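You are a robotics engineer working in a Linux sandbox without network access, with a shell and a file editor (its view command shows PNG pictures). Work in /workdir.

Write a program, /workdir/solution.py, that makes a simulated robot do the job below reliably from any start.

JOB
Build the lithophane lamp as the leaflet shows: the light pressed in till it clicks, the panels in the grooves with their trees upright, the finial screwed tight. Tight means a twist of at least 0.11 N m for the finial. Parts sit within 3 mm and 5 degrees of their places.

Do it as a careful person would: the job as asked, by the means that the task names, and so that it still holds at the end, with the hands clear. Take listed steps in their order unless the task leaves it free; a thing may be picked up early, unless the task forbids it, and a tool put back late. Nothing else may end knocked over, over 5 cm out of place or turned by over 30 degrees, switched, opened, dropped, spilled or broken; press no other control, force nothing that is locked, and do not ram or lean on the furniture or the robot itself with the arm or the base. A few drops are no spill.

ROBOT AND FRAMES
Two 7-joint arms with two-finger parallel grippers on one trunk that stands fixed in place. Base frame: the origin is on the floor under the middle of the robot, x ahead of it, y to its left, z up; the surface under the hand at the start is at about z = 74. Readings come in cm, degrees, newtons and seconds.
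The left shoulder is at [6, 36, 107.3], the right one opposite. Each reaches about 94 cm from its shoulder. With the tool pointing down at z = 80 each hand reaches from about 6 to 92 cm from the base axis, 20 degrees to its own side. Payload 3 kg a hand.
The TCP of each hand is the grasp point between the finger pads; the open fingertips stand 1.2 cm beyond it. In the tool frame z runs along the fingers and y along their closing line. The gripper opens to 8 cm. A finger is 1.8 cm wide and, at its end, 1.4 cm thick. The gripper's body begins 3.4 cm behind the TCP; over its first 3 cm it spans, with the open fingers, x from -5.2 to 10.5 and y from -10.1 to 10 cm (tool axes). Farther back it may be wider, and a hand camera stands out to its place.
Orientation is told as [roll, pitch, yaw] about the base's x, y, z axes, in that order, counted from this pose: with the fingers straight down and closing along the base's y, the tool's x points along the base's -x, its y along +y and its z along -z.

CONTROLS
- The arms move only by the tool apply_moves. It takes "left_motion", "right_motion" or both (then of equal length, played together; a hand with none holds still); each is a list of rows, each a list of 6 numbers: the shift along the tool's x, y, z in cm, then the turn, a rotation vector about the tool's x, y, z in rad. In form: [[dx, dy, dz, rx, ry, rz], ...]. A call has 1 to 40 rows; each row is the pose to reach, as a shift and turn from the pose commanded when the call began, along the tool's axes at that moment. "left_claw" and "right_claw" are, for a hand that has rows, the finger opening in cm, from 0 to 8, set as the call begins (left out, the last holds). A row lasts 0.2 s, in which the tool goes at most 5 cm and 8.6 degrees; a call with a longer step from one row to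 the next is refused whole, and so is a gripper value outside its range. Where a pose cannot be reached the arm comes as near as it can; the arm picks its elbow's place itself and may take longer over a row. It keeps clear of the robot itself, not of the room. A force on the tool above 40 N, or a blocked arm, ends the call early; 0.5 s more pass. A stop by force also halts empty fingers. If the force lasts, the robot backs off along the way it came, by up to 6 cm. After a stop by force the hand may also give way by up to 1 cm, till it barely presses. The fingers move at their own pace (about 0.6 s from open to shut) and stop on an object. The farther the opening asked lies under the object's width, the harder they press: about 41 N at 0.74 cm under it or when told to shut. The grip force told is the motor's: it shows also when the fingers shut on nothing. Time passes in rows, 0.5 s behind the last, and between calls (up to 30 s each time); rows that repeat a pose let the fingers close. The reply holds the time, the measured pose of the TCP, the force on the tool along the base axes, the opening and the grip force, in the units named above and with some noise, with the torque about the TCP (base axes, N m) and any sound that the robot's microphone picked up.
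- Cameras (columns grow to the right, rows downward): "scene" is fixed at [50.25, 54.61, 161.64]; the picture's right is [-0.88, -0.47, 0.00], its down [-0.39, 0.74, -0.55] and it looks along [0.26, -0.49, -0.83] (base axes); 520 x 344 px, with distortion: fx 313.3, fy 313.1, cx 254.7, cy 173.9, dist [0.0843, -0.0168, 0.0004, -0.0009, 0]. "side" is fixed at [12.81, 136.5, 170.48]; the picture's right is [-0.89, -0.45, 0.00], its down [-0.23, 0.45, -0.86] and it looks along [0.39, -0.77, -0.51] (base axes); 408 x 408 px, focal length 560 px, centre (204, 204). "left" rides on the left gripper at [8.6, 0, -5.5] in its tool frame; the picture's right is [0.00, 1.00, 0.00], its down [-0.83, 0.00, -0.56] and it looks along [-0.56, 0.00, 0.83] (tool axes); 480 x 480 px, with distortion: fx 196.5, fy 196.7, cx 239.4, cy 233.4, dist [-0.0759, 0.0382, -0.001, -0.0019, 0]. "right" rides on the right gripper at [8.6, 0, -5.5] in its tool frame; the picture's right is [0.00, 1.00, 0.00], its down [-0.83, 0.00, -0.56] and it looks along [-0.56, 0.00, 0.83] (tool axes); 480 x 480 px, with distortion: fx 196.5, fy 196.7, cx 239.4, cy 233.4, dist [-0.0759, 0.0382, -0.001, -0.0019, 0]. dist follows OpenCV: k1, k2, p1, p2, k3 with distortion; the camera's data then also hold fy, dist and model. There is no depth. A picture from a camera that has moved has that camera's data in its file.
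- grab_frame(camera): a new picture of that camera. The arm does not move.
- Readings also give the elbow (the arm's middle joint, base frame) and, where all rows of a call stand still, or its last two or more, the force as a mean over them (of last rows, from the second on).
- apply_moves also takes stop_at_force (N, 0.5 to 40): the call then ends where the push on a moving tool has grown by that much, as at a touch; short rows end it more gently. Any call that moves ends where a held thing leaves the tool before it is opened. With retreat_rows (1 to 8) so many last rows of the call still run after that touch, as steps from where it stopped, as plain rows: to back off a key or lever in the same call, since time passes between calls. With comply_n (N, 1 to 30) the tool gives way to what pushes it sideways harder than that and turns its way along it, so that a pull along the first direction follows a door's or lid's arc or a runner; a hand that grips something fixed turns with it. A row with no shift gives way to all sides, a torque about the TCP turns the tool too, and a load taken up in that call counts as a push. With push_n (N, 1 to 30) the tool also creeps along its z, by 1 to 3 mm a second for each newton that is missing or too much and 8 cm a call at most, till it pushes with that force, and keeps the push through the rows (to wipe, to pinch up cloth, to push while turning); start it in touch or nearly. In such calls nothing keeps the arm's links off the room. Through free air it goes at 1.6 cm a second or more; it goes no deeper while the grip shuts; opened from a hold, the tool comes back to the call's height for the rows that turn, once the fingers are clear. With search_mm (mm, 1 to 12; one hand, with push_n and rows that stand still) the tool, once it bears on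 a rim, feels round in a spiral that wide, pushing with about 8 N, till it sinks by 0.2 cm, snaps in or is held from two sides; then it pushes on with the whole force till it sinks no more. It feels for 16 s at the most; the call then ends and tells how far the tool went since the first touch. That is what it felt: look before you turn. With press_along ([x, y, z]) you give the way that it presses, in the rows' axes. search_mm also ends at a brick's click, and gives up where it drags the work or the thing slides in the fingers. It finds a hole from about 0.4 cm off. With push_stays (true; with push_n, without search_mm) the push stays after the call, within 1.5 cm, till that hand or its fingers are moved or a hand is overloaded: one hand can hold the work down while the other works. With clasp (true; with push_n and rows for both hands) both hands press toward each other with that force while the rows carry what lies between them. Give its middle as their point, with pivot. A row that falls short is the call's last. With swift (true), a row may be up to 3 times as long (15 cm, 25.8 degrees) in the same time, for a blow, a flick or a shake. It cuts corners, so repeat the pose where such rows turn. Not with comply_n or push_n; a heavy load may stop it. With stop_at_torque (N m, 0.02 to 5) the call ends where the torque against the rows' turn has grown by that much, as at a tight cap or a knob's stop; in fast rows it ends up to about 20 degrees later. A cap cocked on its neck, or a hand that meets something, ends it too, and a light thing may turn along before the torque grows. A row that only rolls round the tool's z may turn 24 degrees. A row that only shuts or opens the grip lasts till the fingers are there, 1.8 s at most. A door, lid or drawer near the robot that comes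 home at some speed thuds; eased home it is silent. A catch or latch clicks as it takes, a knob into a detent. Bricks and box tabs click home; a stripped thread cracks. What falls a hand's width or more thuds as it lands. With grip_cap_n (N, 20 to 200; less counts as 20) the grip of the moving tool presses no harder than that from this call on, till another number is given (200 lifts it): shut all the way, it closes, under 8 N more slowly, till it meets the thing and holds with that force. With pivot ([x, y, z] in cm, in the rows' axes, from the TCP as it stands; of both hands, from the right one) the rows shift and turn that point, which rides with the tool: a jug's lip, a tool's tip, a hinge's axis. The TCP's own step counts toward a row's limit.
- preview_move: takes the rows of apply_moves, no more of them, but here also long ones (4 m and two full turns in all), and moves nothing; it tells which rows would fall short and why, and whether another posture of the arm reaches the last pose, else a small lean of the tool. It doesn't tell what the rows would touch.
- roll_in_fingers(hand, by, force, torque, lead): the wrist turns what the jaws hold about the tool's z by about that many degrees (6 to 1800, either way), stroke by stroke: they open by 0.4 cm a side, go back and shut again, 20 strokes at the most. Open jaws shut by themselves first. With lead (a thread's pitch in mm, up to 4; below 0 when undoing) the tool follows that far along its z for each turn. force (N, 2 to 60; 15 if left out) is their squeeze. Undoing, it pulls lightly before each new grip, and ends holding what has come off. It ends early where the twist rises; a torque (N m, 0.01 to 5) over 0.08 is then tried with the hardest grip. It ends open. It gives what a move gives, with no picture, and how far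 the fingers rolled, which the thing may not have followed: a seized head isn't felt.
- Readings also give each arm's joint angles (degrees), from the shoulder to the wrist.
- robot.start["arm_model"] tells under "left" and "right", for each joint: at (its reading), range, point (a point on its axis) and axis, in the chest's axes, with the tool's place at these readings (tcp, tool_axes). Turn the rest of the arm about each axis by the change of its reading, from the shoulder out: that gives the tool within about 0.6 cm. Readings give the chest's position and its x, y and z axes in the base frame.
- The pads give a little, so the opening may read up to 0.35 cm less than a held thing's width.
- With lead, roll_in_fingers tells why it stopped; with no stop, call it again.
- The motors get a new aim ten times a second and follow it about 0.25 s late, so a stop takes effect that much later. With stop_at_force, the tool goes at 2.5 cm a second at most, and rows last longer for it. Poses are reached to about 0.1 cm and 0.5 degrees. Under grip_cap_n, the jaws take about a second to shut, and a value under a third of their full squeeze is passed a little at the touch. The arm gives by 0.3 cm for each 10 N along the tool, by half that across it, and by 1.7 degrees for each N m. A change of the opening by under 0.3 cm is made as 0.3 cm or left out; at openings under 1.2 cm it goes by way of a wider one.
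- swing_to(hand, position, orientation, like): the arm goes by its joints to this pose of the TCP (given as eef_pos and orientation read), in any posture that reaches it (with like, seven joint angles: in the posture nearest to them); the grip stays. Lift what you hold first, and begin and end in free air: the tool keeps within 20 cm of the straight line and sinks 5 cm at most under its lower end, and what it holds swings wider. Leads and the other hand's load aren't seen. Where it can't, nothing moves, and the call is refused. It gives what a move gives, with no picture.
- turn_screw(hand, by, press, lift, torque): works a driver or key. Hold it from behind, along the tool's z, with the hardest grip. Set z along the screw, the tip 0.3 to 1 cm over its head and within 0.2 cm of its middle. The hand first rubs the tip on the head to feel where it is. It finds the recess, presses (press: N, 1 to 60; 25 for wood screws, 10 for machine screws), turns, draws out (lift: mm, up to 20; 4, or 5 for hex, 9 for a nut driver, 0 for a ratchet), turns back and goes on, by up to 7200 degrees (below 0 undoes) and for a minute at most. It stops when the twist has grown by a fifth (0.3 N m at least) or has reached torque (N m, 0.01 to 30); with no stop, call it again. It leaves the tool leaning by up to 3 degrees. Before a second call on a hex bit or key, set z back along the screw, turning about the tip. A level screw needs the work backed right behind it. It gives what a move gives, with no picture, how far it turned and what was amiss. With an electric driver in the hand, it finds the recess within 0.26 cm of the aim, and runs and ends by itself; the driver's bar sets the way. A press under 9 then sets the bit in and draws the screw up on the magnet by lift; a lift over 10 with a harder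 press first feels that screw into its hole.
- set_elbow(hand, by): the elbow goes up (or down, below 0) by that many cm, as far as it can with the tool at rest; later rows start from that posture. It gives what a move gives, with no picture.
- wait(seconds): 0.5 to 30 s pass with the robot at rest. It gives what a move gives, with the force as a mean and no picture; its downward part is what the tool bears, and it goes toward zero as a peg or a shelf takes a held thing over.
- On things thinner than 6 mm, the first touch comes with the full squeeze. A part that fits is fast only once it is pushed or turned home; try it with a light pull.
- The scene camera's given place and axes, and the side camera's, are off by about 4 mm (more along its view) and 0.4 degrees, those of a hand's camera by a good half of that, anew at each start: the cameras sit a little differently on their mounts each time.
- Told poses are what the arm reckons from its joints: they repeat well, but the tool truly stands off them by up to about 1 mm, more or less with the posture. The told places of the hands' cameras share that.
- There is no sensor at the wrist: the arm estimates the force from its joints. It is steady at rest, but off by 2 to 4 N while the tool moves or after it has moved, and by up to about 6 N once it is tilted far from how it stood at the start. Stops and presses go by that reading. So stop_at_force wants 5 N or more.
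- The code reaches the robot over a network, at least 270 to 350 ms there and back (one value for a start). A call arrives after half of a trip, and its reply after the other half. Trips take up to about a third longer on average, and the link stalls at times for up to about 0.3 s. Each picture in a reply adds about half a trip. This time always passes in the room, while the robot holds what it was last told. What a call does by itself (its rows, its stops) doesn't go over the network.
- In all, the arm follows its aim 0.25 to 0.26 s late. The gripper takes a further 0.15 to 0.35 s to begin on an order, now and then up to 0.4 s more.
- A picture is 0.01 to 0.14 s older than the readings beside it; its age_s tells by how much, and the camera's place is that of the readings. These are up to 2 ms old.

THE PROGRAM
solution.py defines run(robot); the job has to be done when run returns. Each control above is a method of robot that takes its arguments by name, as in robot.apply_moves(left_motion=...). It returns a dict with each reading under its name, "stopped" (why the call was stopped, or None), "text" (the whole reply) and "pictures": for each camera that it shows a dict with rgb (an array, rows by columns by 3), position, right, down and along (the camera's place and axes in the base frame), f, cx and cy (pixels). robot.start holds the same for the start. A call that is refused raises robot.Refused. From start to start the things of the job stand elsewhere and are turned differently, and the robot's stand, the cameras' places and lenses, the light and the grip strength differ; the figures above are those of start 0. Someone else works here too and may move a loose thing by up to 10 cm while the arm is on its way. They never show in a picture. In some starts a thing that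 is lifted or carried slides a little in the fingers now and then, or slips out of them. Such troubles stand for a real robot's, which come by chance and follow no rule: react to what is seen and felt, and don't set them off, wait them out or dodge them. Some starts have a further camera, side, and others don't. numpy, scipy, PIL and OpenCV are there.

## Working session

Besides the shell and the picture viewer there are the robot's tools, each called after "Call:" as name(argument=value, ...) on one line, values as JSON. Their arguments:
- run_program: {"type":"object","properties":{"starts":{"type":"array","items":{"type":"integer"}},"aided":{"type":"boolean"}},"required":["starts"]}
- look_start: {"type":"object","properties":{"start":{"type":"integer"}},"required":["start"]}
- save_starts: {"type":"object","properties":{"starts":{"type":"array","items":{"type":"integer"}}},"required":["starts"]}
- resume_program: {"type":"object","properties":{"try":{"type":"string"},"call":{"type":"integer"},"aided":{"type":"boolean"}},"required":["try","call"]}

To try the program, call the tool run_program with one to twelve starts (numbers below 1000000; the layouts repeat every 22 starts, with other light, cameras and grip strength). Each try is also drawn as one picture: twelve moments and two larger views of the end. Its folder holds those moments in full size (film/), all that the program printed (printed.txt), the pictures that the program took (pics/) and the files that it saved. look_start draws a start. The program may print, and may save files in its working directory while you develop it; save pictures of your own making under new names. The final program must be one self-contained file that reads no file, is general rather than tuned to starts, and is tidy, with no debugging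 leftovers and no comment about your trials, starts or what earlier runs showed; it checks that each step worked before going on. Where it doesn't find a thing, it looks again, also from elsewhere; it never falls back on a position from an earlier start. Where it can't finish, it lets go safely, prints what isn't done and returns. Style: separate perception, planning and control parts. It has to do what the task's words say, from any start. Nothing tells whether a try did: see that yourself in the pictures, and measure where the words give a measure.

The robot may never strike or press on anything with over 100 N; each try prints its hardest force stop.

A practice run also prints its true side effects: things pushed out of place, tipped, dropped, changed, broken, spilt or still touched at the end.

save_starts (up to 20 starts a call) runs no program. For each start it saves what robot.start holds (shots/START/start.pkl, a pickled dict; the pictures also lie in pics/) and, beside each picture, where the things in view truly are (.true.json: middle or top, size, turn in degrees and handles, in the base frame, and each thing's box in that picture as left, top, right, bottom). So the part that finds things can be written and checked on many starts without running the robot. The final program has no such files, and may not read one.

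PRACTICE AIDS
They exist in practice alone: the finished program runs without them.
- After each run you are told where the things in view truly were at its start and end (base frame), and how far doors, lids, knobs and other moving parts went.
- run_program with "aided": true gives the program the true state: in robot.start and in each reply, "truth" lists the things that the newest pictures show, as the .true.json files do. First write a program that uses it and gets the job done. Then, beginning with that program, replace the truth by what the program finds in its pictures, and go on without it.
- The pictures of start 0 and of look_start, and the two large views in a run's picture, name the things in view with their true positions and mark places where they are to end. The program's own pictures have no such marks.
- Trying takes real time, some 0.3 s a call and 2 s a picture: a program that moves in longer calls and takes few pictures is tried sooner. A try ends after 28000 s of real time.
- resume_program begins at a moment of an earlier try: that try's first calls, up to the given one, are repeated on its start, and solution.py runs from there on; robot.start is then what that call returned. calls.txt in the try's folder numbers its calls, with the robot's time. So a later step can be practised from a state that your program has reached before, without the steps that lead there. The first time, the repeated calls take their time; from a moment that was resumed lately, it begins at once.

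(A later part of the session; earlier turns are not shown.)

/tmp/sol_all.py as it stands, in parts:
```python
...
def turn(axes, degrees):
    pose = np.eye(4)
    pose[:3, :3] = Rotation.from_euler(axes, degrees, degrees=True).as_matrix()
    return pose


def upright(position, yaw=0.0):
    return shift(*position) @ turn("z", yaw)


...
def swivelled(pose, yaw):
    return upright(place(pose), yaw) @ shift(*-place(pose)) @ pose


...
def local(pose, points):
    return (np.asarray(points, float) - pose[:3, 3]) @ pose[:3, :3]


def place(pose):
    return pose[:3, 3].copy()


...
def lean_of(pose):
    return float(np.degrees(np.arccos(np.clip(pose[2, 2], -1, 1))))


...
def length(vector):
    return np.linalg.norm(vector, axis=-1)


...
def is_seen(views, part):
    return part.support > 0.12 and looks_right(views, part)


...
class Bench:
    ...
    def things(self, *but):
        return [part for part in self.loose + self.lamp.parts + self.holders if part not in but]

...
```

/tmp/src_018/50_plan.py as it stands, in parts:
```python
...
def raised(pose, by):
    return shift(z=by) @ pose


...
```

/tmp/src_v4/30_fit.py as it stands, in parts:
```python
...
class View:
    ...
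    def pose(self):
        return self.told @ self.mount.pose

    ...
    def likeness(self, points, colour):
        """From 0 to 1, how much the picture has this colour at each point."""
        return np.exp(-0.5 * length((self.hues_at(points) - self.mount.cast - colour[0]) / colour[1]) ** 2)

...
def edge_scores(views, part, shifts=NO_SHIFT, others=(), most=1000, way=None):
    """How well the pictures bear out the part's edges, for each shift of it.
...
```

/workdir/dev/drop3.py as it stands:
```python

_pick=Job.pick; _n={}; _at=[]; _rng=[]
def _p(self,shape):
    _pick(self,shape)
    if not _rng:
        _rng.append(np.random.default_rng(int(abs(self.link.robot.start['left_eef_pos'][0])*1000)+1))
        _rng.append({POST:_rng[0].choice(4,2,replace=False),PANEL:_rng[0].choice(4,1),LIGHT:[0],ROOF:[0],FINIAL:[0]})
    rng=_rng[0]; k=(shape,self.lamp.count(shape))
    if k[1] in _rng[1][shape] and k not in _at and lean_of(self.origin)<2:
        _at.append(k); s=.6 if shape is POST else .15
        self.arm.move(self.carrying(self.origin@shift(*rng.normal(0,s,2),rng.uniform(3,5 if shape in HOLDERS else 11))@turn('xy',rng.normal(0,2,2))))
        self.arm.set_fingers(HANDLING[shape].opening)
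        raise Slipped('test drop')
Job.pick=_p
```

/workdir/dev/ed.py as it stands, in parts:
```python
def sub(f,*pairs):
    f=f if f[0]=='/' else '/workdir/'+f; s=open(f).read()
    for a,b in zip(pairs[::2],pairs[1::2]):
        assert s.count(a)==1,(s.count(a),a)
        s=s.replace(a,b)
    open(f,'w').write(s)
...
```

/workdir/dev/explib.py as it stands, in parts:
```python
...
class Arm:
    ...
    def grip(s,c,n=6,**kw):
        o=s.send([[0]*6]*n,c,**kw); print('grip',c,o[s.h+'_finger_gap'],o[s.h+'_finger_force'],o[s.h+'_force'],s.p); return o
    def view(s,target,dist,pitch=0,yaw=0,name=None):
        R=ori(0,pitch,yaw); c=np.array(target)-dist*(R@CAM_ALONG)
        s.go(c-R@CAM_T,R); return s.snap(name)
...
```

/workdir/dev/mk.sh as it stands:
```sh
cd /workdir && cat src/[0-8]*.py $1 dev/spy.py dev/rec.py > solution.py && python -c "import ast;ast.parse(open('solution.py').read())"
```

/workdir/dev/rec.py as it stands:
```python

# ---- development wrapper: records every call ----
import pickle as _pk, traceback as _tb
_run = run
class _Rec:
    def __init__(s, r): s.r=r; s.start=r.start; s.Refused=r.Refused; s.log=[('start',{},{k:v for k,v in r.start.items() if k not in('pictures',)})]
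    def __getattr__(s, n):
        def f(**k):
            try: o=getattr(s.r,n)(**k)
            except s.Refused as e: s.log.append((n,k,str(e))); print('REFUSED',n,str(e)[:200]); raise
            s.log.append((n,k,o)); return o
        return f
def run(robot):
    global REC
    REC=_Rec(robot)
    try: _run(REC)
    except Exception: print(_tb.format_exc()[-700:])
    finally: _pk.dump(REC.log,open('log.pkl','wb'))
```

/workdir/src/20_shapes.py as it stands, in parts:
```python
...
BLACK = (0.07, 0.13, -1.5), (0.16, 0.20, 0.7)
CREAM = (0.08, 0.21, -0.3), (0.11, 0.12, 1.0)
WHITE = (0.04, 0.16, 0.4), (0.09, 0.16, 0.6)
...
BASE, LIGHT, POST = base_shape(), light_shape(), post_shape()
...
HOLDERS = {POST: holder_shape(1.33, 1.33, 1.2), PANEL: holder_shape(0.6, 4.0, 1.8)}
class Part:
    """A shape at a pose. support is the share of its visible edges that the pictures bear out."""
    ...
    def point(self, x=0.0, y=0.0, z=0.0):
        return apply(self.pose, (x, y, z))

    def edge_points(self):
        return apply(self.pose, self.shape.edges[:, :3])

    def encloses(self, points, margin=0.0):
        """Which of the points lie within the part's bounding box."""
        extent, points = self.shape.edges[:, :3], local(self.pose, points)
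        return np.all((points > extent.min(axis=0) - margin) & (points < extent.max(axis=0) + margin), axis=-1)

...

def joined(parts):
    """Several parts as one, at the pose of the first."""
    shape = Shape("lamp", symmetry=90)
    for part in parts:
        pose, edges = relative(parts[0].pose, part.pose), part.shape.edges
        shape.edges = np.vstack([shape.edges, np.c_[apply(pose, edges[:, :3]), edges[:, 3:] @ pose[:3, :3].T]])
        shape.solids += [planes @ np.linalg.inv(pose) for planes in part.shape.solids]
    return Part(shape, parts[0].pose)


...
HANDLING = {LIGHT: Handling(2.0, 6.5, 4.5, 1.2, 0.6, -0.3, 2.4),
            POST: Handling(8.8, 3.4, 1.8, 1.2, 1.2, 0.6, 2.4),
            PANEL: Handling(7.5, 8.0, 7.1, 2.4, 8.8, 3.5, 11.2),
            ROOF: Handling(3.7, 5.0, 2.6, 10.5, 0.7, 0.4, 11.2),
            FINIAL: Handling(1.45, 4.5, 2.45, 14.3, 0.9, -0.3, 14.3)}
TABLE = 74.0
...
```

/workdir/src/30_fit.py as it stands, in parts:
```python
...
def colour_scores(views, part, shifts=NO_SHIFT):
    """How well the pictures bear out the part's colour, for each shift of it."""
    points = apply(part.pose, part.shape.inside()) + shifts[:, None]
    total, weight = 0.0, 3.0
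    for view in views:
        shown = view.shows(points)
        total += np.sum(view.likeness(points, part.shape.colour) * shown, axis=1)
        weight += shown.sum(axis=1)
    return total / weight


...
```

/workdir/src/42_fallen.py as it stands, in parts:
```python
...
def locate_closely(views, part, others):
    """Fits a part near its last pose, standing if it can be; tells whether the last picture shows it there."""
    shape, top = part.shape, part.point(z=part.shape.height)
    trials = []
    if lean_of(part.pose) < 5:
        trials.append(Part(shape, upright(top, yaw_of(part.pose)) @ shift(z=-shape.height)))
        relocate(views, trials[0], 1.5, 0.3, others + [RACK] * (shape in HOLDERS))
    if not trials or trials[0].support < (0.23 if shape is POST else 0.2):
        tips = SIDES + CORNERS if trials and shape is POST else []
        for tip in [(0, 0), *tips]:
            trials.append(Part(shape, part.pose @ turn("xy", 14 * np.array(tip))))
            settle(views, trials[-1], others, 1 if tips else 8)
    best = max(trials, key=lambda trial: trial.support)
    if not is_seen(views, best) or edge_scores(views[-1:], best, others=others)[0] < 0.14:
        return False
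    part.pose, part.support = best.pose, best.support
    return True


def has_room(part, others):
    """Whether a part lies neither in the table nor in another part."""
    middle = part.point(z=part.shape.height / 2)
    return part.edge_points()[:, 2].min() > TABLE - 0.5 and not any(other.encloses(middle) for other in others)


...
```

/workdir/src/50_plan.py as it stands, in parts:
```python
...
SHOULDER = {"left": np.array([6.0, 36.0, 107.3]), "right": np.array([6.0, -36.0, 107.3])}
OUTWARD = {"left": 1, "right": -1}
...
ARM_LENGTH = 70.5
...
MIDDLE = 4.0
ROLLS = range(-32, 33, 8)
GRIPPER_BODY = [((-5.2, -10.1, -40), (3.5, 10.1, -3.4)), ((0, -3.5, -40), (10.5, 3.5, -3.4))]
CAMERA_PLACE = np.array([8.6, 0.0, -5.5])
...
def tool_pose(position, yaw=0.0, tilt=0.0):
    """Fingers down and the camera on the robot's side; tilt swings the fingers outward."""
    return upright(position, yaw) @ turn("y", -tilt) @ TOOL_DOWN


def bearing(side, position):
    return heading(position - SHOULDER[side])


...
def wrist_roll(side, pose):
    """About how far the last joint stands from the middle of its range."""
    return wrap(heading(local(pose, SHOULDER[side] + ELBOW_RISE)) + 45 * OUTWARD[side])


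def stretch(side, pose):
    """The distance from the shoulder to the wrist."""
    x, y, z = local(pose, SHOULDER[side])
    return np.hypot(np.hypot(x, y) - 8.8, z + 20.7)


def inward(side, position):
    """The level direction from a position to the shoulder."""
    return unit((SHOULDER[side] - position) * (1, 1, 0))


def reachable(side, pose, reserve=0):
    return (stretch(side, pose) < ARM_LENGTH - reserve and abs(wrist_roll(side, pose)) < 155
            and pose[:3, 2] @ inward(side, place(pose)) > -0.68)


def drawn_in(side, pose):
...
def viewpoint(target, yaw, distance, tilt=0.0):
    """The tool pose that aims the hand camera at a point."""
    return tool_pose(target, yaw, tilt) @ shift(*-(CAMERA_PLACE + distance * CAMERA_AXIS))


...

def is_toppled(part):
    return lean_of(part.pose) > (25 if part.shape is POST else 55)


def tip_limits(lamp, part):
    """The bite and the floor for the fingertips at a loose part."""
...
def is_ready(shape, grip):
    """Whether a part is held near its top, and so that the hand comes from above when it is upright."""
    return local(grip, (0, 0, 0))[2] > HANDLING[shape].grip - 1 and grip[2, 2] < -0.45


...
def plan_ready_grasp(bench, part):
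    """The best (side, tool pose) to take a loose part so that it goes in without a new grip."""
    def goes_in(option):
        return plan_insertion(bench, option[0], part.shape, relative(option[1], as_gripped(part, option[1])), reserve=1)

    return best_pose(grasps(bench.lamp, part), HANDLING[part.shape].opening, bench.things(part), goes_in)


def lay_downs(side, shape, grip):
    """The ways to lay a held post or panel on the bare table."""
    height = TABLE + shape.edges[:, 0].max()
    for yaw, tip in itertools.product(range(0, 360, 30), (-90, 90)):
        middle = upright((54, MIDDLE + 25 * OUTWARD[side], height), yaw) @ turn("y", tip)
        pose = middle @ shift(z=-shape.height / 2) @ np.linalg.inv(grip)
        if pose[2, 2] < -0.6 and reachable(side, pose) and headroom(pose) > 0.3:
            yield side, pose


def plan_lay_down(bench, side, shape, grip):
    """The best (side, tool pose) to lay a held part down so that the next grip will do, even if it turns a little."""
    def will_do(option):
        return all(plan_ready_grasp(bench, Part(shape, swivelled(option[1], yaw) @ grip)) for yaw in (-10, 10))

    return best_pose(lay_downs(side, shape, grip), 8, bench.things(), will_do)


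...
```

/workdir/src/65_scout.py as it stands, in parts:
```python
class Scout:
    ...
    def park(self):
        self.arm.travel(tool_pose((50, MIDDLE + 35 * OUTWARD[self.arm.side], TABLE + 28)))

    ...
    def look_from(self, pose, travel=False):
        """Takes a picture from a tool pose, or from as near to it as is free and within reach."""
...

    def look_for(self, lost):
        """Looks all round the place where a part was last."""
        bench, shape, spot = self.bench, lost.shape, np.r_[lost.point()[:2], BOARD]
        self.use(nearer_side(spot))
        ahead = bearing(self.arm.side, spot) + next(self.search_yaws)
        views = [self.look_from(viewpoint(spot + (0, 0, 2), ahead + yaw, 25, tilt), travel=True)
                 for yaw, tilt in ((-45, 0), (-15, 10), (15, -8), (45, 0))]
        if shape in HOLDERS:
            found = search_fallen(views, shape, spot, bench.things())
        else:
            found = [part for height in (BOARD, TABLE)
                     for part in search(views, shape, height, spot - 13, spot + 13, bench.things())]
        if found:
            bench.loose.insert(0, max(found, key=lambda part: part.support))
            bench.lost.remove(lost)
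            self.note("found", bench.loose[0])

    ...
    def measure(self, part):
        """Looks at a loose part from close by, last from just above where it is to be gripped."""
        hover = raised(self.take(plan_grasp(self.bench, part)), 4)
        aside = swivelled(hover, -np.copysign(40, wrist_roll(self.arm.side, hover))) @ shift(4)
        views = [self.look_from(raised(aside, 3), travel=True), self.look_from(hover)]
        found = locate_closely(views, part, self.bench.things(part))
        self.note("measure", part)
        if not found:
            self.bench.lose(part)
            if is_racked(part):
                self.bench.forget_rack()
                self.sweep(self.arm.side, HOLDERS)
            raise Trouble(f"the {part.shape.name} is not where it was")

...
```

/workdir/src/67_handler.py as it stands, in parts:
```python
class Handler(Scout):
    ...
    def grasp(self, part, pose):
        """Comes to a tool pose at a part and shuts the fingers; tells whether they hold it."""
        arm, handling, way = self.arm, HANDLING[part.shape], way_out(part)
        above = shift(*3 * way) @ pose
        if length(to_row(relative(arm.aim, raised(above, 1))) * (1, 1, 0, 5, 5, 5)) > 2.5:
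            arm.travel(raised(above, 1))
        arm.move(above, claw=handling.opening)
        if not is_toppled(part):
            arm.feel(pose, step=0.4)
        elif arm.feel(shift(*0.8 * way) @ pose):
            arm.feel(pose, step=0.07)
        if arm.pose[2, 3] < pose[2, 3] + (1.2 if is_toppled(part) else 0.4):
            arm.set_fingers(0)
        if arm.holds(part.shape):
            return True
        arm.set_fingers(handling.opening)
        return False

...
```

View /workdir/view/a.png

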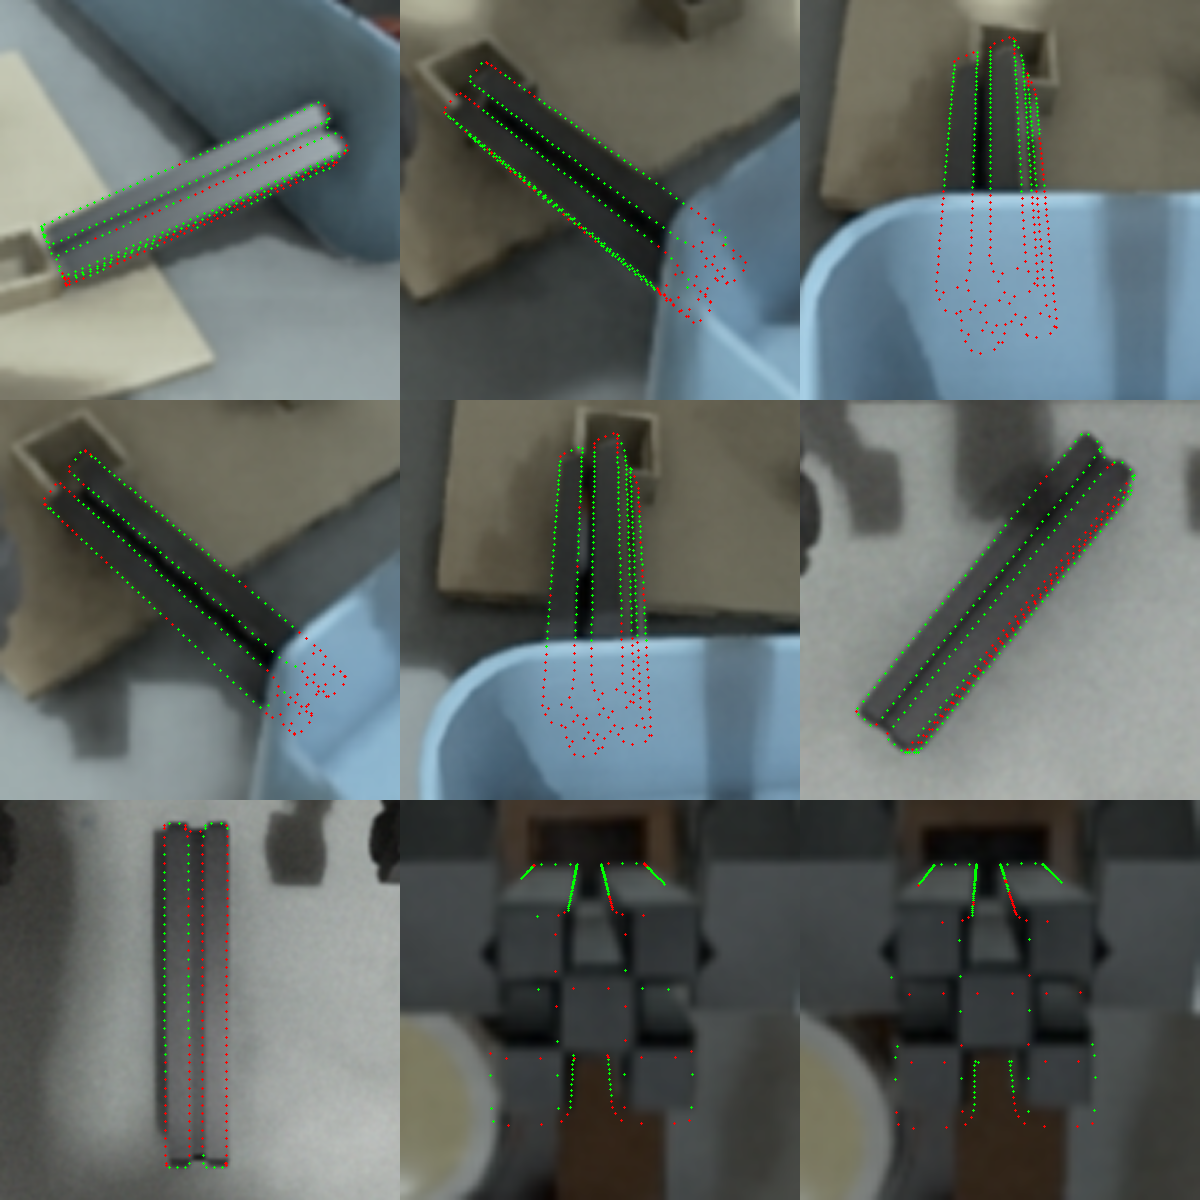

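```bash
cd /workdir; cat > /tmp/e.py <<'E'
exec(open('/workdir/dev/ed.py').read())
sub('src/50_plan.py','''def is_toppled(part):
    return lean_of(part.pose) > (25 if part.shape is POST else 55)


''','')
sub('src/20_shapes.py','''def joined(parts):''','''def is_toppled(part):
    return lean_of(part.pose) > (25 if part.shape is POST else 55)


def joined(parts):''','CREAM = (','GLARE = (0.03, 0.05, -0.9), (0.12, 0.15, 1.0)  # black that mirrors the ceiling\nCREAM = (',
'''    def edge_points(self):''','''    def middle(self):
        return self.point(z=self.shape.height / 2)

    def edge_points(self):''')
sub('src/30_fit.py','''    total, weight = 0.0, 3.0
''','''    colour = GLARE if part.shape is POST and is_toppled(part) else part.shape.colour
    total, weight = 0.0, 3.0
''','view.likeness(points, part.shape.colour)','view.likeness(points, colour)')
sub('src/42_fallen.py','''    if not is_seen(views, best) or edge_scores(views[-1:], best, others=others)[0] < 0.14:
''','''    least = 0.07 if is_toppled(best) else 0.14
    if not is_seen(views, best) or edge_scores(views[-1:], best, others=others)[0] < least:
''','''    middle = part.point(z=part.shape.height / 2)
    return part.edge_points()[:, 2].min() > TABLE - 0.5 and not any(other.encloses(middle) for other in others)''',
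'''    return part.edge_points()[:, 2].min() > TABLE - 0.5 and not any(other.encloses(part.middle()) for other in others)''')
sub('src/50_plan.py','''ROLLS = range''','''PARKING = {side: np.array([50.0, MIDDLE + 35 * OUTWARD[side], TABLE + 28]) for side in SHOULDER}
ROLLS = range''',
'''def reachable(side, pose, reserve=0):
    return (stretch(side, pose) < ARM_LENGTH - reserve and abs(wrist_roll(side, pose)) < 155
            and pose[:3, 2] @ inward(side, place(pose)) > -0.68)''','''def reachable(side, pose, reserve=0):
    """Whether an arm gets to a pose while the other is parked."""
    return (stretch(side, pose) < ARM_LENGTH - reserve and abs(wrist_roll(side, pose)) < 155
            and pose[:3, 2] @ inward(side, place(pose)) > -0.68
            and all(length(pose[:2, 3] - PARKING[other][:2]) > 19 for other in PARKING if other != side))''',
'''    """Whether a part is held near its top, and so that the hand comes from above when it is upright."""
    return local(grip, (0, 0, 0))[2] > HANDLING[shape].grip - 1 and grip[2, 2] < -0.45
''','''    """Whether a part is held near its top, from above when it is upright, and a tall one with its side in view."""
    in_view = shape not in HOLDERS or length(local(grip, CAMERA_PLACE)[:2]) > 5
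    return in_view and local(grip, (0, 0, 0))[2] > HANDLING[shape].grip - 1 and grip[2, 2] < -0.45
''','''    for yaw, tip in itertools.product(range(0, 360, 30), (-90, 90)):
        middle = upright((54, MIDDLE + 25 * OUTWARD[side], height), yaw) @ turn("y", tip)''','''    for y, yaw, tip in itertools.product((25, 38), range(0, 360, 30), (-90, 90)):
        middle = upright((54, MIDDLE + y * OUTWARD[side], height), yaw) @ turn("y", tip)''',
'''    """The best (side, tool pose) to lay a held part down so that the next grip will do, even if it turns a little."""
    def will_do(option):
        return all(plan_ready_grasp(bench, Part(shape, swivelled(option[1], yaw) @ grip)) for yaw in (-10, 10))
''','''    """The best (side, tool pose) to lay a held part by itself so that the next grip will do, even if it turns a bit."""
    def will_do(option):
        lying = [Part(shape, swivelled(option[1], yaw) @ grip) for yaw in (-10, 10)]
        return (all(length(lying[0].middle() - other.middle()) > 11 for other in bench.things())
                and all(plan_ready_grasp(bench, part) for part in lying))
''')
sub('src/65_scout.py','tool_pose((50, MIDDLE + 35 * OUTWARD[self.arm.side], TABLE + 28))','tool_pose(PARKING[self.arm.side])',
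'''    def look_for(self, lost):''','''    def look_round(self, point):
        """Pictures of a point from four sides, other ones each time."""
        ahead = bearing(self.arm.side, point) + next(self.search_yaws)
        return [self.look_from(viewpoint(point, ahead + yaw, 25, tilt), travel=True)
                for yaw, tilt in ((-45, 0), (-15, 10), (15, -8), (45, 0))]

    def look_for(self, lost):''','''        ahead = bearing(self.arm.side, spot) + next(self.search_yaws)
        views = [self.look_from(viewpoint(spot + (0, 0, 2), ahead + yaw, 25, tilt), travel=True)
                 for yaw, tilt in ((-45, 0), (-15, 10), (15, -8), (45, 0))]
''','''        views = self.look_round(spot + (0, 0, 2))
''','''        views = [self.look_from(raised(aside, 3), travel=True), self.look_from(hover)]
''','''        views = self.look_round(part.middle()) if is_toppled(part) else []
        views += [self.look_from(raised(aside, 3), travel=True), self.look_from(hover)]
''')
sub('src/67_handler.py','if arm.pose[2, 3] < pose[2, 3] + (1.2 if is_toppled(part) else 0.4):','if length(place(arm.pose) - place(pose)) < (1.2 if is_toppled(part) else 0.5):')
E
python /tmp/e.py; (python dev/plan_all.py 1 7 > /tmp/pa.txt &) ; time python dev/topple.py 12 | tail -9; cat /tmp/pa.txt | cut -c1-200
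```

```text
12 [ 75. -26.] m0 l00 l00 l00 l00 l00 l00 l00 l00 l00 l00 l00 I00 l00 l08 l24 l24 l00 l00 l00 l00 l00 l00 l08 l16 50s
12 [ 75. -26.] m1 l00 l00 l00 l00 l00 l00 l00 l00 l00 l00 I00 I00 I00 l08 l16 l16 l16 l16 l00 l08 l08 l16 l16 l15 36s
12 [ 75. -18.] m0 l16 l16 l16 l07 l00 I00 l00 I00 l32 l24 l24 I00 I00 I00 l00 l00 l00 I00 I00 l00 l00 l00 l16 l16 36s
12 [ 75. -18.] m1 l15 X89 X79 I00 l07 I00 l00 I00 X89 l16 l00 I00 I00 I00 l00 l00 l00 l00 I00 l00 l00 l00 l16 l15 28s
12 [ 83. -27.] m0 l08 l00 l00 l00 l08 l08 l00 l00 l00 l00 l00 I00 l08 l16 l16 l16 l08 l08 l00 l00 l00 l00 l08 l08 25s
12 [ 83. -27.] m1 l08 l08 l08 l16 l16 l00 l00 l00 l00 l00 l00 I00 l08 l16 l16 X89 l08 X89 l00 l00 l00 X89 X89 X89 23s
12 [ 84. -19.] m0 X96 l16 l16 X96 l00 l00 l00 l06 l08 l16 l16 l16 l16 l16 l00 l00 l00 I00 I00 l08 l08 l16 l16 l16 26s
12 [ 84. -19.] m1 X89 X89 X89 X89 I00 l00 l06 l04 l11 X73 X89 l15 I00 l16 l00 l00 l00 l00 I00 l08 l08 l16 l16 X89 23s
none 17 stuck 0 of 192
0 [81. 15.] liL4/-56 [l0/-30] [l0/-30] poR0/-9 poR0/-9 poR0/-9 poR0/-9 paR0/-9 paR0/-9 paR8/-9 paR20/-9 roL0/4 fiL0/-11 3s
1 [77. 11.] liL0/21 [l0/-30] [l0/-30] poR0/-4 poR0/-4 poR0/-4 poR4/-4 paR0/-4 paR0/-4 paR12/-4 paR24/-4 roL0/6 fiL0/-9 3s
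2 [80.  4.] liL12/-5 [l12/-75] [l12/-75] poR0/-8 poR0/-8 poR0/-8 poR0/-8 paR0/-8 paR0/-8 paR8/-8 paR20/-8 roL0/10 fiL0/-20 2s
3 [81. 15.] liL4/-10 [l0/-30] [l0/-30] poR0/4 poR0/4 poR8/4 poR4/4 paR0/4 paR0/4 paR8/4 paR24/4 roL0/-10 fiL0/-25 3s
4 [84. 11.] liL16/-51 [l12/-30] [l12/-30] poR0/0 poR0/0 poR4/0 poR8/0 paR0/0 paR0/0 paR12/0 paR28/0 roL0/-6 fiL0/-6 3s
5 [74.  1.] liL24/-166 [l4/-75] [l4/-75] poR0/7 poR0/7 poR8/7 poR8/7 paR0/7 paR0/7 paR8/7 paR20/7 roL0/14 fiL0/-31 4s
6 [83. 16.] liL8/-73 [l4/-30] [l4/-30] poR0/0 poR0/0 poR0/0 poR4/0 paR0/0 paR0/0 paR8/0 paR20/0 roL8/2 fiL0/-13 3s
7 [84.  8.] liL24/-158 [l16/-45] [l16/-45] poR0/-6 poR0/-6 poR0/-6 poR0/-6 paR0/-6 paR0/-6 paR8/-6 paR20/-6 roL0/7 fiL0/-23 2s
8 [84.  5.] liL24/-124 [l20/-45] [l20/-15] poR0/1 poR0/1 poR8/1 poR4/1 paR0/1 paR0/1 paR8/1 paR20/1 roL8/-4 fiL0/-19 2s
9 [80.  4.] liL28/-77 [l16/-75] [l16/-75] poR0/-3 poR0/-3 poR4/-3 poR8/-3 paR0/-3 paR0/-3 paR12/-3 paR28/-3 roL0/-2 fiL0/-17 3s
10 [82. 11.] liL28/-149 [l4/-30] [l4/-30] poR0/-4 poR0/-4 poR0/-4 poR4/-4 paR0/-4 paR0/-4 paR8/-4 paR20/-4 roL12/1 fiL0/-29 2s
11 [78. 14.] liL0/-45 [l0/-30] [l0/-30] poR0/3 poR0/3 poR8/3 poR4/3 paR0/3 paR0/3 paR8/3 paR24/3 roL0/0 fiL0/-15 3s
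12 [80. 16.] liL0/-82 [l0/-30] [l0/-30] poR0/-5 poR0/-5 poR0/-5 poR4/-5 paR0/-5 paR0/-5 paR12/-5 paR24/-5 roL0/8 fiL0/-22 3s
13 [75.  9.] liL12/11 [l0/-30] [l0/-30] poR0/-5 poR0/-5 poR0/-5 poR8/-5 paR0/-5 paR0/-5 paR12/-5 paR28/-5 roL0/-4 fiL0/-19 3s
14 [82. 13.] liL8/-60 [l4/-30] [l4/-30] poR0/-10 poR0/-10 poR0/-10 poR0/-10 paR0/-10 paR0/-10 paR8/-10 paR20/-10 roL0/0 fiL0/-15 2s
15 [79. 16.] liL0/-68 [l0/-30] [l0/-30] poR0/-6 poR0/-6 poR0/-6 poR4/-6 paR0/-6 paR0/-6 paR12/-6 paR24/-6 roL0/7 fiL0/-8 3s
16 [77. 17.] liL16/-14 [l0/-30] [l0/-30] poR0/0 poR0/0 poR4/0 poR0/0 paR0/0 paR0/0 paR8/0 paR20/0 roL4/1 fiL0/-14 2s
17 [77. 16.] liL16/-13 [l0/-30] [l0/-30] poR0/0 poR0/0 poR4/0 poR0/0 paR0/0 paR0/0 paR8/0 paR20/0 roL4/2 fiL0/-13 3s
18 [73.  6.] liL16/-2 [l0/-30] [l0/-30] poR0/1 poR0/1 poR8/1 poR4/1 paR0/1 paR0/1 paR8/1 paR24/1 roL12/-2 fiL0/-17 3s
19 [72.  9.] liL16/-4 [l0/-30] [l0/-30] poR0/-6 poR0/-6 poR0/-6 poR0/-6 paR0/-6 paR0/-6 paR8/-6 paR20/-6 roL8/-4 fiL0/-19 3s
20 [77. 16.] liL4/-4 [l0/-30] [l0/-30] poR0/-3 poR0/-3 poR0/-3 poR4/-3 paR0/-3 paR0/-3 paR8/-3 paR20/-3 roL0/-4 fiL0/-19 3s
21 [82.  8.] liL16/-5 [l8/-15] [l8/-15] poR0/-6 poR0/-6 poR0/-6 poR0/-6 paR0/-6 paR0/-6 paR8/-6 paR20/-6 roL0/10 fiL0/-20 2s
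real	2m6.467s
user	3m26.106s
sys	0m0.074s
```

```bash
cd /workdir; sh dev/mk.sh dev/drop3.py; cat > dev/ev.sh <<'E'
# usage: ev.sh rundir from-call to-call
grep "##\|  !" $1/spy.txt | awk -v a=$2 -v b=$3 '$1>=a && $1<=b' | tr -s ' ' | sed -E 's/\(.* hand\): the force on the tool changed by as much as was asked.{0,6}/TOUCH/; s/\[ /[/g; s/ \]/]/g; s/^([0-9]+) [0-9.]+/\1/' | cut -c1-150
E
```

```text
(no output)
```

Call:
run_program(starts=[43,45,47,49,52], aided=true)

```text
start 43: the program ran to its end; ended at 1123 s after 407 calls; force stops 4, the hardest at 86 N; side effects: none; picture: runs/046_start43/film.png
truly, at the start (base frame, cm): lamp base middle [81.0, 9.5, 75.2], turned -89.0 degrees; grooved post middle [73.9, -17.2, 79.6], turned -96.0 degrees; picture panel middle [72.6, -6.5, 78.6], turned -96.0 degrees; grooved post middle [82.3, -18.0, 79.6], turned -96.0 degrees; picture panel middle [77.0, -6.9, 78.6], turned -96.0 degrees; grooved post middle [73.1, -25.1, 79.6], turned -96.0 degrees; picture panel middle [81.4, -7.4, 78.6], turned -96.0 degrees; grooved post middle [81.5, -26.0, 79.6], turned -96.0 degrees; picture panel middle [85.7, -7.8, 78.6], turned -96.0 degrees; lamp roof middle [76.8, 41.8, 76.9], turned -80.0 degrees; puck light middle [83.8, 27.8, 75.6], turned -80.0 degrees; finial middle [74.9, 26.3, 76.1], turned -80.0 degrees; lamp roof board middle [77.8, 35.9, 74.3], turned -80.0 degrees; lamp panel board middle [78.3, -15.6, 75.2], turned -96.0 degrees
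truly, at the end (base frame, cm): lamp base middle [55.9, 4.1, 75.2], turned -90.0 degrees; grooved post middle [59.9, 8.1, 80.2], turned 0.0 degrees; picture panel middle [72.7, -6.3, 78.6], turned -96.0 degrees; grooved post middle [59.9, 0.1, 80.2], turned -89.0 degrees; picture panel middle [77.1, -6.8, 78.6], turned -96.0 degrees; grooved post middle [54.0, -34.0, 74.9], turned -90.0 degrees; picture panel middle [81.4, -7.2, 78.6], turned -96.0 degrees; grooved post middle [51.9, 8.1, 80.2], turned 1.0 degrees; picture panel middle [85.8, -7.7, 78.6], turned -96.0 degrees; lamp roof middle [76.8, 41.8, 76.9], turned -80.0 degrees; puck light middle [55.9, 4.1, 76.2], turned -94.0 degrees; finial middle [74.9, 26.3, 76.1], turned -80.0 degrees; lamp roof board middle [77.8, 35.9, 74.3], turned -80.0 degrees; orange t-shirt middle [79.4, -44.0, 77.3], its own corners (two of the hem, then the upper outer ends) [[79.6, -52.4, 74.5], [79.5, -44.8, 74.5], [89.6, -39.6, 74.5], [71.5, -49.3, 74.5]], the middle of its top edge [82.4, -35.6, 74.9], 21% lying open; laundry bin middle [80.4, -44.4, 78.2], turned -3.0 degrees; lamp panel board middle [78.3, -15.4, 75.2], turned -96.0 degrees
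put the light in: test drop
bring the base within reach: the part slipped out of the fingers
put the posts in: test drop
put the posts in: the right hand met something
put the posts in: test drop
put the posts in: the right hand met something
put the posts in: the fingers missed the post
put the posts in: the right hand met something
put the posts in: the right hand met something
put the posts in: the post is not where it was
put the posts in: the post has to be gripped anew
put the posts in: the part slipped out of the fingers
put the posts in: the post has to be gripped anew
Not done: put the posts in; put the panels in; put the roof on; start the finial on its stud; screw the finial tight

start 45: the program ran to its end; ended at 1440 s after 423 calls; force stops 0; side effects: none; picture: runs/046_start45/film.png
truly, at the start (base frame, cm): lamp base middle [79.8, 11.4, 75.2], turned -72.0 degrees; grooved post middle [75.0, -16.4, 79.6], turned -94.0 degrees; picture panel middle [73.3, -5.8, 78.6], turned -94.0 degrees; grooved post middle [83.4, -16.9, 79.6], turned -94.0 degrees; picture panel middle [77.7, -6.1, 78.6], turned -94.0 degrees; grooved post middle [74.5, -24.4, 79.6], turned -94.0 degrees; picture panel middle [82.1, -6.3, 78.6], turned -94.0 degrees; grooved post middle [82.9, -24.9, 79.6], turned -94.0 degrees; picture panel middle [86.5, -6.6, 78.6], turned -94.0 degrees; lamp roof middle [78.4, 42.9, 76.9], turned -84.0 degrees; puck light middle [84.4, 28.4, 75.6], turned -84.0 degrees; finial middle [75.5, 27.5, 76.1], turned -84.0 degrees; lamp panel board middle [79.4, -14.7, 75.2], turned -94.0 degrees; lamp roof board middle [79.0, 36.9, 74.3], turned -84.0 degrees; orange t-shirt middle [81.1, -47.2, 77.6], its own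 corners (two of the hem, then the upper outer ends) [[81.6, -55.1, 74.5], [80.7, -47.9, 74.5], [90.9, -42.2, 74.5], [73.4, -52.6, 74.5]], the middle of its top edge [83.4, -38.8, 74.9], 21% lying open; laundry bin middle [82.0, -47.5, 78.2], turned 0.0 degrees
truly, at the end (base frame, cm): lamp base middle [56.2, 3.9, 75.2], turned -90.0 degrees; grooved post middle [60.2, 7.9, 80.2], turned 0.0 degrees; picture panel middle [73.3, -5.8, 78.6], turned -94.0 degrees; grooved post middle [78.9, -12.3, 75.5], turned -90.0 degrees; picture panel middle [77.7, -6.1, 78.6], turned -94.0 degrees; grooved post middle [60.2, 0.0, 80.2], turned 90.0 degrees; picture panel middle [82.1, -6.3, 78.6], turned -94.0 degrees; grooved post middle [52.2, 7.9, 80.2], turned 0.0 degrees; picture panel middle [86.5, -6.6, 78.6], turned -94.0 degrees; lamp roof middle [78.4, 42.9, 76.9], turned -84.0 degrees; puck light middle [56.2, 3.9, 76.2], turned -115.0 degrees; finial middle [75.5, 27.5, 76.1], turned -84.0 degrees; lamp roof board middle [79.0, 36.9, 74.3], turned -84.0 degrees; orange t-shirt middle [81.2, -47.2, 77.6], its own corners (two of the hem, then the upper outer ends) [[81.6, -55.1, 74.5], [80.8, -47.9, 74.5], [91.0, -42.3, 74.5], [73.5, -52.6, 74.5]], the middle of its top edge [83.5, -38.8, 74.9], 20% lying open; lamp panel board middle [79.4, -14.7, 75.2], turned -94.0 degrees; laundry bin middle [82.1, -47.5, 78.2], turned 0.0 degrees
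put the light in: test drop
put the posts in: test drop
put the posts in: the fingers missed the post
put the posts in: the fingers missed the post
put the posts in: the post is not where it was
put the posts in: the fingers missed the post
put the posts in: the fingers missed the post
put the posts in: test drop
put the posts in: no hand can get at the post
put the posts in: no hand can get at the post
put the posts in: no hand can get at the post
put the posts in: no hand can get at the post
put the posts in: no hand can get at the post
put the posts in: no hand can get at the post
put the posts in: no hand can get at the post
put the posts in: no hand can get at the post
put the posts in: no hand can get at the post
Not done: put the posts in; put the panels in; put the roof on; start the finial on its stud; screw the finial tight

start 47: the program ran to its end; ended at 1267 s after 398 calls; force stops 0; side effects: none; picture: runs/046_start47/film.png
truly, at the start (base frame, cm): lamp base middle [79.1, 9.2, 75.2], turned -92.0 degrees; grooved post middle [76.0, -17.3, 79.6], turned -86.0 degrees; picture panel middle [72.9, -7.0, 78.6], turned -86.0 degrees; grooved post middle [84.4, -16.7, 79.6], turned -86.0 degrees; picture panel middle [77.3, -6.7, 78.6], turned -86.0 degrees; grooved post middle [76.6, -25.3, 79.6], turned -86.0 degrees; picture panel middle [81.6, -6.4, 78.6], turned -86.0 degrees; grooved post middle [85.0, -24.7, 79.6], turned -86.0 degrees; picture panel middle [86.0, -6.0, 78.6], turned -86.0 degrees; lamp roof middle [81.6, 41.4, 76.9], turned -100.0 degrees; puck light middle [83.6, 25.9, 75.6], turned -100.0 degrees; finial middle [74.7, 27.4, 76.1], turned -100.0 degrees; lamp panel board middle [80.1, -15.0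, 75.2], turned -86.0 degrees; lamp roof board middle [80.6, 35.5, 74.3], turned -100.0 degrees; orange t-shirt middle [81.1, -47.2, 77.6], its own corners (two of the hem, then the upper outer ends) [[81.6, -55.1, 74.5], [80.7, -47.9, 74.5], [90.9, -42.2, 74.5], [73.4, -52.6, 74.5]], the middle of its top edge [83.4, -38.8, 74.9], 21% lying open
truly, at the end (base frame, cm): lamp base middle [56.0, 4.0, 75.2], turned -90.0 degrees; grooved post middle [60.0, 0.0, 80.2], turned -180.0 degrees; picture panel middle [72.7, -7.0, 78.6], turned -86.0 degrees; grooved post middle [94.9, -18.8, 74.9], turned -107.0 degrees; picture panel middle [77.1, -6.7, 78.6], turned -86.0 degrees; grooved post middle [60.0, 8.0, 80.2], turned 0.0 degrees; picture panel middle [81.5, -6.4, 78.6], turned -86.0 degrees; grooved post middle [51.9, 8.0, 80.2], turned 0.0 degrees; picture panel middle [85.9, -6.1, 78.6], turned -86.0 degrees; lamp roof middle [81.6, 41.4, 76.9], turned -100.0 degrees; puck light middle [56.0, 4.0, 76.2], turned -134.0 degrees; finial middle [74.7, 27.4, 76.1], turned -100.0 degrees; lamp roof board middle [80.6, 35.5, 74.3], turned -100.0 degrees; orange t-shirt middle [81.2, -47.2, 77.6], its own corners (two of the hem, then the upper outer ends) [[81.6, -55.1, 74.5], [80.8, -47.9, 74.5], [91.0, -42.3, 74.5], [73.5, -52.7, 74.5]], the middle of its top edge [83.4, -38.8, 74.9], 20% lying open; lamp panel board middle [79.9, -15.0, 75.2], turned -86.0 degrees; laundry bin middle [82.1, -47.5, 78.2], turned 0.0 degrees
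put the light in: test drop
put the posts in: test drop
put the posts in: no hand can get there
put the posts in: no hand can get at the post
put the posts in: the post has to be gripped anew
put the posts in: the post has to be gripped anew
put the posts in: the part slipped out of the fingers
put the posts in: the post has to be gripped anew
put the posts in: test drop
put the posts in: no hand can get at the post
put the posts in: no hand can get at the post
put the posts in: no hand can get at the post
put the posts in: no hand can get at the post
put the posts in: no hand can get at the post
put the posts in: no hand can get at the post
put the posts in: no hand can get at the post
Not done: put the posts in; put the panels in; put the roof on; start the finial on its stud; screw the finial tight

start 49: the program ran to its end; ended at 1023 s after 320 calls; force stops 0; side effects: none; picture: runs/046_start49/film.png
truly, at the start (base frame, cm): lamp base middle [78.0, 6.9, 75.2], turned -93.0 degrees; grooved post middle [76.5, -19.6, 79.6], turned -83.0 degrees; picture panel middle [72.8, -9.4, 78.6], turned -83.0 degrees; grooved post middle [84.9, -18.5, 79.6], turned -83.0 degrees; picture panel middle [77.2, -8.9, 78.6], turned -83.0 degrees; grooved post middle [77.5, -27.5, 79.6], turned -83.0 degrees; picture panel middle [81.5, -8.3, 78.6], turned -83.0 degrees; grooved post middle [85.9, -26.4, 79.6], turned -83.0 degrees; picture panel middle [85.9, -7.8, 78.6], turned -83.0 degrees; lamp roof middle [75.8, 41.6, 76.9], turned -76.0 degrees; puck light middle [83.8, 28.1, 75.6], turned -76.0 degrees; finial middle [75.0, 26.0, 76.1], turned -76.0 degrees; lamp panel board middle [80.4, -17.0, 75.2], turned -83.0 degrees; lamp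 roof board middle [77.2, 35.8, 74.3], turned -76.0 degrees; orange t-shirt middle [81.1, -47.2, 77.6], its own corners (two of the hem, then the upper outer ends) [[81.5, -55.1, 74.5], [80.7, -47.9, 74.5], [90.9, -42.3, 74.5], [73.4, -52.7, 74.5]], the middle of its top edge [83.3, -38.8, 74.9], 21% lying open; laundry bin middle [82.0, -47.5, 78.2], turned 0.0 degrees
truly, at the end (base frame, cm): lamp base middle [56.1, 3.9, 75.2], turned -90.0 degrees; grooved post middle [52.1, 7.9, 80.2], turned 90.0 degrees; picture panel middle [72.8, -9.4, 78.6], turned -83.0 degrees; grooved post middle [60.1, -0.1, 80.2], turned -89.0 degrees; picture panel middle [77.2, -8.9, 78.6], turned -83.0 degrees; grooved post middle [60.1, 7.9, 80.2], turned 0.0 degrees; picture panel middle [81.6, -8.3, 78.6], turned -83.0 degrees; grooved post middle [92.0, -34.3, 74.9], turned -94.0 degrees; picture panel middle [85.9, -7.8, 78.6], turned -83.0 degrees; lamp roof middle [75.8, 41.6, 76.9], turned -76.0 degrees; puck light middle [56.1, 3.9, 76.2], turned -108.0 degrees; finial middle [75.0, 26.0, 76.1], turned -76.0 degrees; lamp roof board middle [77.2, 35.8, 74.3], turned -76.0 degrees; orange t-shirt middle [81.1, -47.2, 77.6], its own corners (two of the hem, then the upper outer ends) [[81.6, -55.1, 74.5], [80.8, -47.9, 74.5], [91.0, -42.3, 74.5], [73.4, -52.7, 74.5]], the middle of its top edge [83.4, -38.8, 74.9], 20% lying open; lamp panel board middle [80.5, -17.0, 75.2], turned -83.0 degrees; laundry bin middle [82.1, -47.5, 78.2], turned 0.0 degrees
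put the light in: test drop
put the posts in: test drop
put the posts in: the post has to be gripped anew
put the posts in: test drop
put the posts in: no hand can get at the post
put the posts in: no hand can get at the post
put the posts in: no hand can get at the post
put the posts in: no hand can get at the post
put the posts in: no hand can get at the post
put the posts in: no hand can get at the post
put the posts in: no hand can get at the post
Not done: put the posts in; put the panels in; put the roof on; start the finial on its stud; screw the finial tight

start 52: the program ran to its end; ended at 417 s after 197 calls; force stops 0; side effects: none; picture: runs/046_start52/film.png
truly, at the start (base frame, cm): lamp base middle [79.2, 11.4, 75.2], turned -75.0 degrees; grooved post middle [76.1, -20.1, 79.6], turned -89.0 degrees; picture panel middle [73.5, -9.7, 78.6], turned -89.0 degrees; grooved post middle [84.5, -20.0, 79.6], turned -89.0 degrees; picture panel middle [77.9, -9.6, 78.6], turned -89.0 degrees; grooved post middle [76.3, -28.1, 79.6], turned -89.0 degrees; picture panel middle [82.3, -9.5, 78.6], turned -89.0 degrees; grooved post middle [84.7, -28.0, 79.6], turned -89.0 degrees; picture panel middle [86.7, -9.4, 78.6], turned -89.0 degrees; lamp roof middle [82.3, 41.9, 76.9], turned -94.0 degrees; puck light middle [85.8, 26.6, 75.6], turned -94.0 degrees; finial middle [76.8, 27.2, 76.1], turned -94.0 degrees; lamp roof board middle [81.9, 35.9, 74.3], turned -94.0 degrees
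truly, at the end (base frame, cm): lamp base middle [79.2, 11.4, 75.2], turned -75.0 degrees; grooved post middle [76.1, -20.1, 79.6], turned -89.0 degrees; picture panel middle [73.5, -9.7, 78.6], turned -89.0 degrees; grooved post middle [84.5, -20.0, 79.6], turned -89.0 degrees; picture panel middle [77.9, -9.6, 78.6], turned -89.0 degrees; grooved post middle [76.3, -28.1, 79.6], turned -89.0 degrees; picture panel middle [82.3, -9.5, 78.6], turned -89.0 degrees; grooved post middle [84.7, -28.0, 79.6], turned -89.0 degrees; picture panel middle [86.7, -9.4, 78.6], turned -89.0 degrees; lamp roof middle [82.3, 41.9, 76.9], turned -94.0 degrees; puck light middle [79.3, 11.4, 76.2], turned -42.0 degrees; finial middle [76.8, 27.2, 76.1], turned -94.0 degrees; lamp roof board middle [81.9, 35.9, 74.3], turned -94.0 degrees; orange t-shirt middle [81.1, -47.2, 77.6], its own corners (two of the hem, then the upper outer ends) [[81.6, -55.1, 74.5], [80.7, -47.9, 74.5], [90.9, -42.2, 74.5], [73.4, -52.6, 74.5]], the middle of its top edge [83.4, -38.8, 74.9], 21% lying open; lamp panel board middle [80.3, -18.1, 75.2], turned -89.0 degrees; laundry bin middle [82.0, -47.5, 78.2], turned 0.0 degrees
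put the light in: test drop
press the light till it clicks: the light has not clicked
press the light till it clicks: the light has not clicked
press the light till it clicks: the light has not clicked
press the light till it clicks: the light has not clicked
press the light till it clicks: the light has not clicked
press the light till it clicks: the light has not clicked
press the light till it clicks: the light has not clicked
press the light till it clicks: the light has not clicked
Not done: press the light till it clicks; bring the base within reach; measure the base with the other hand; put the posts in; put the panels in; put the roof on; start the finial on its stud; screw the finial tight
```

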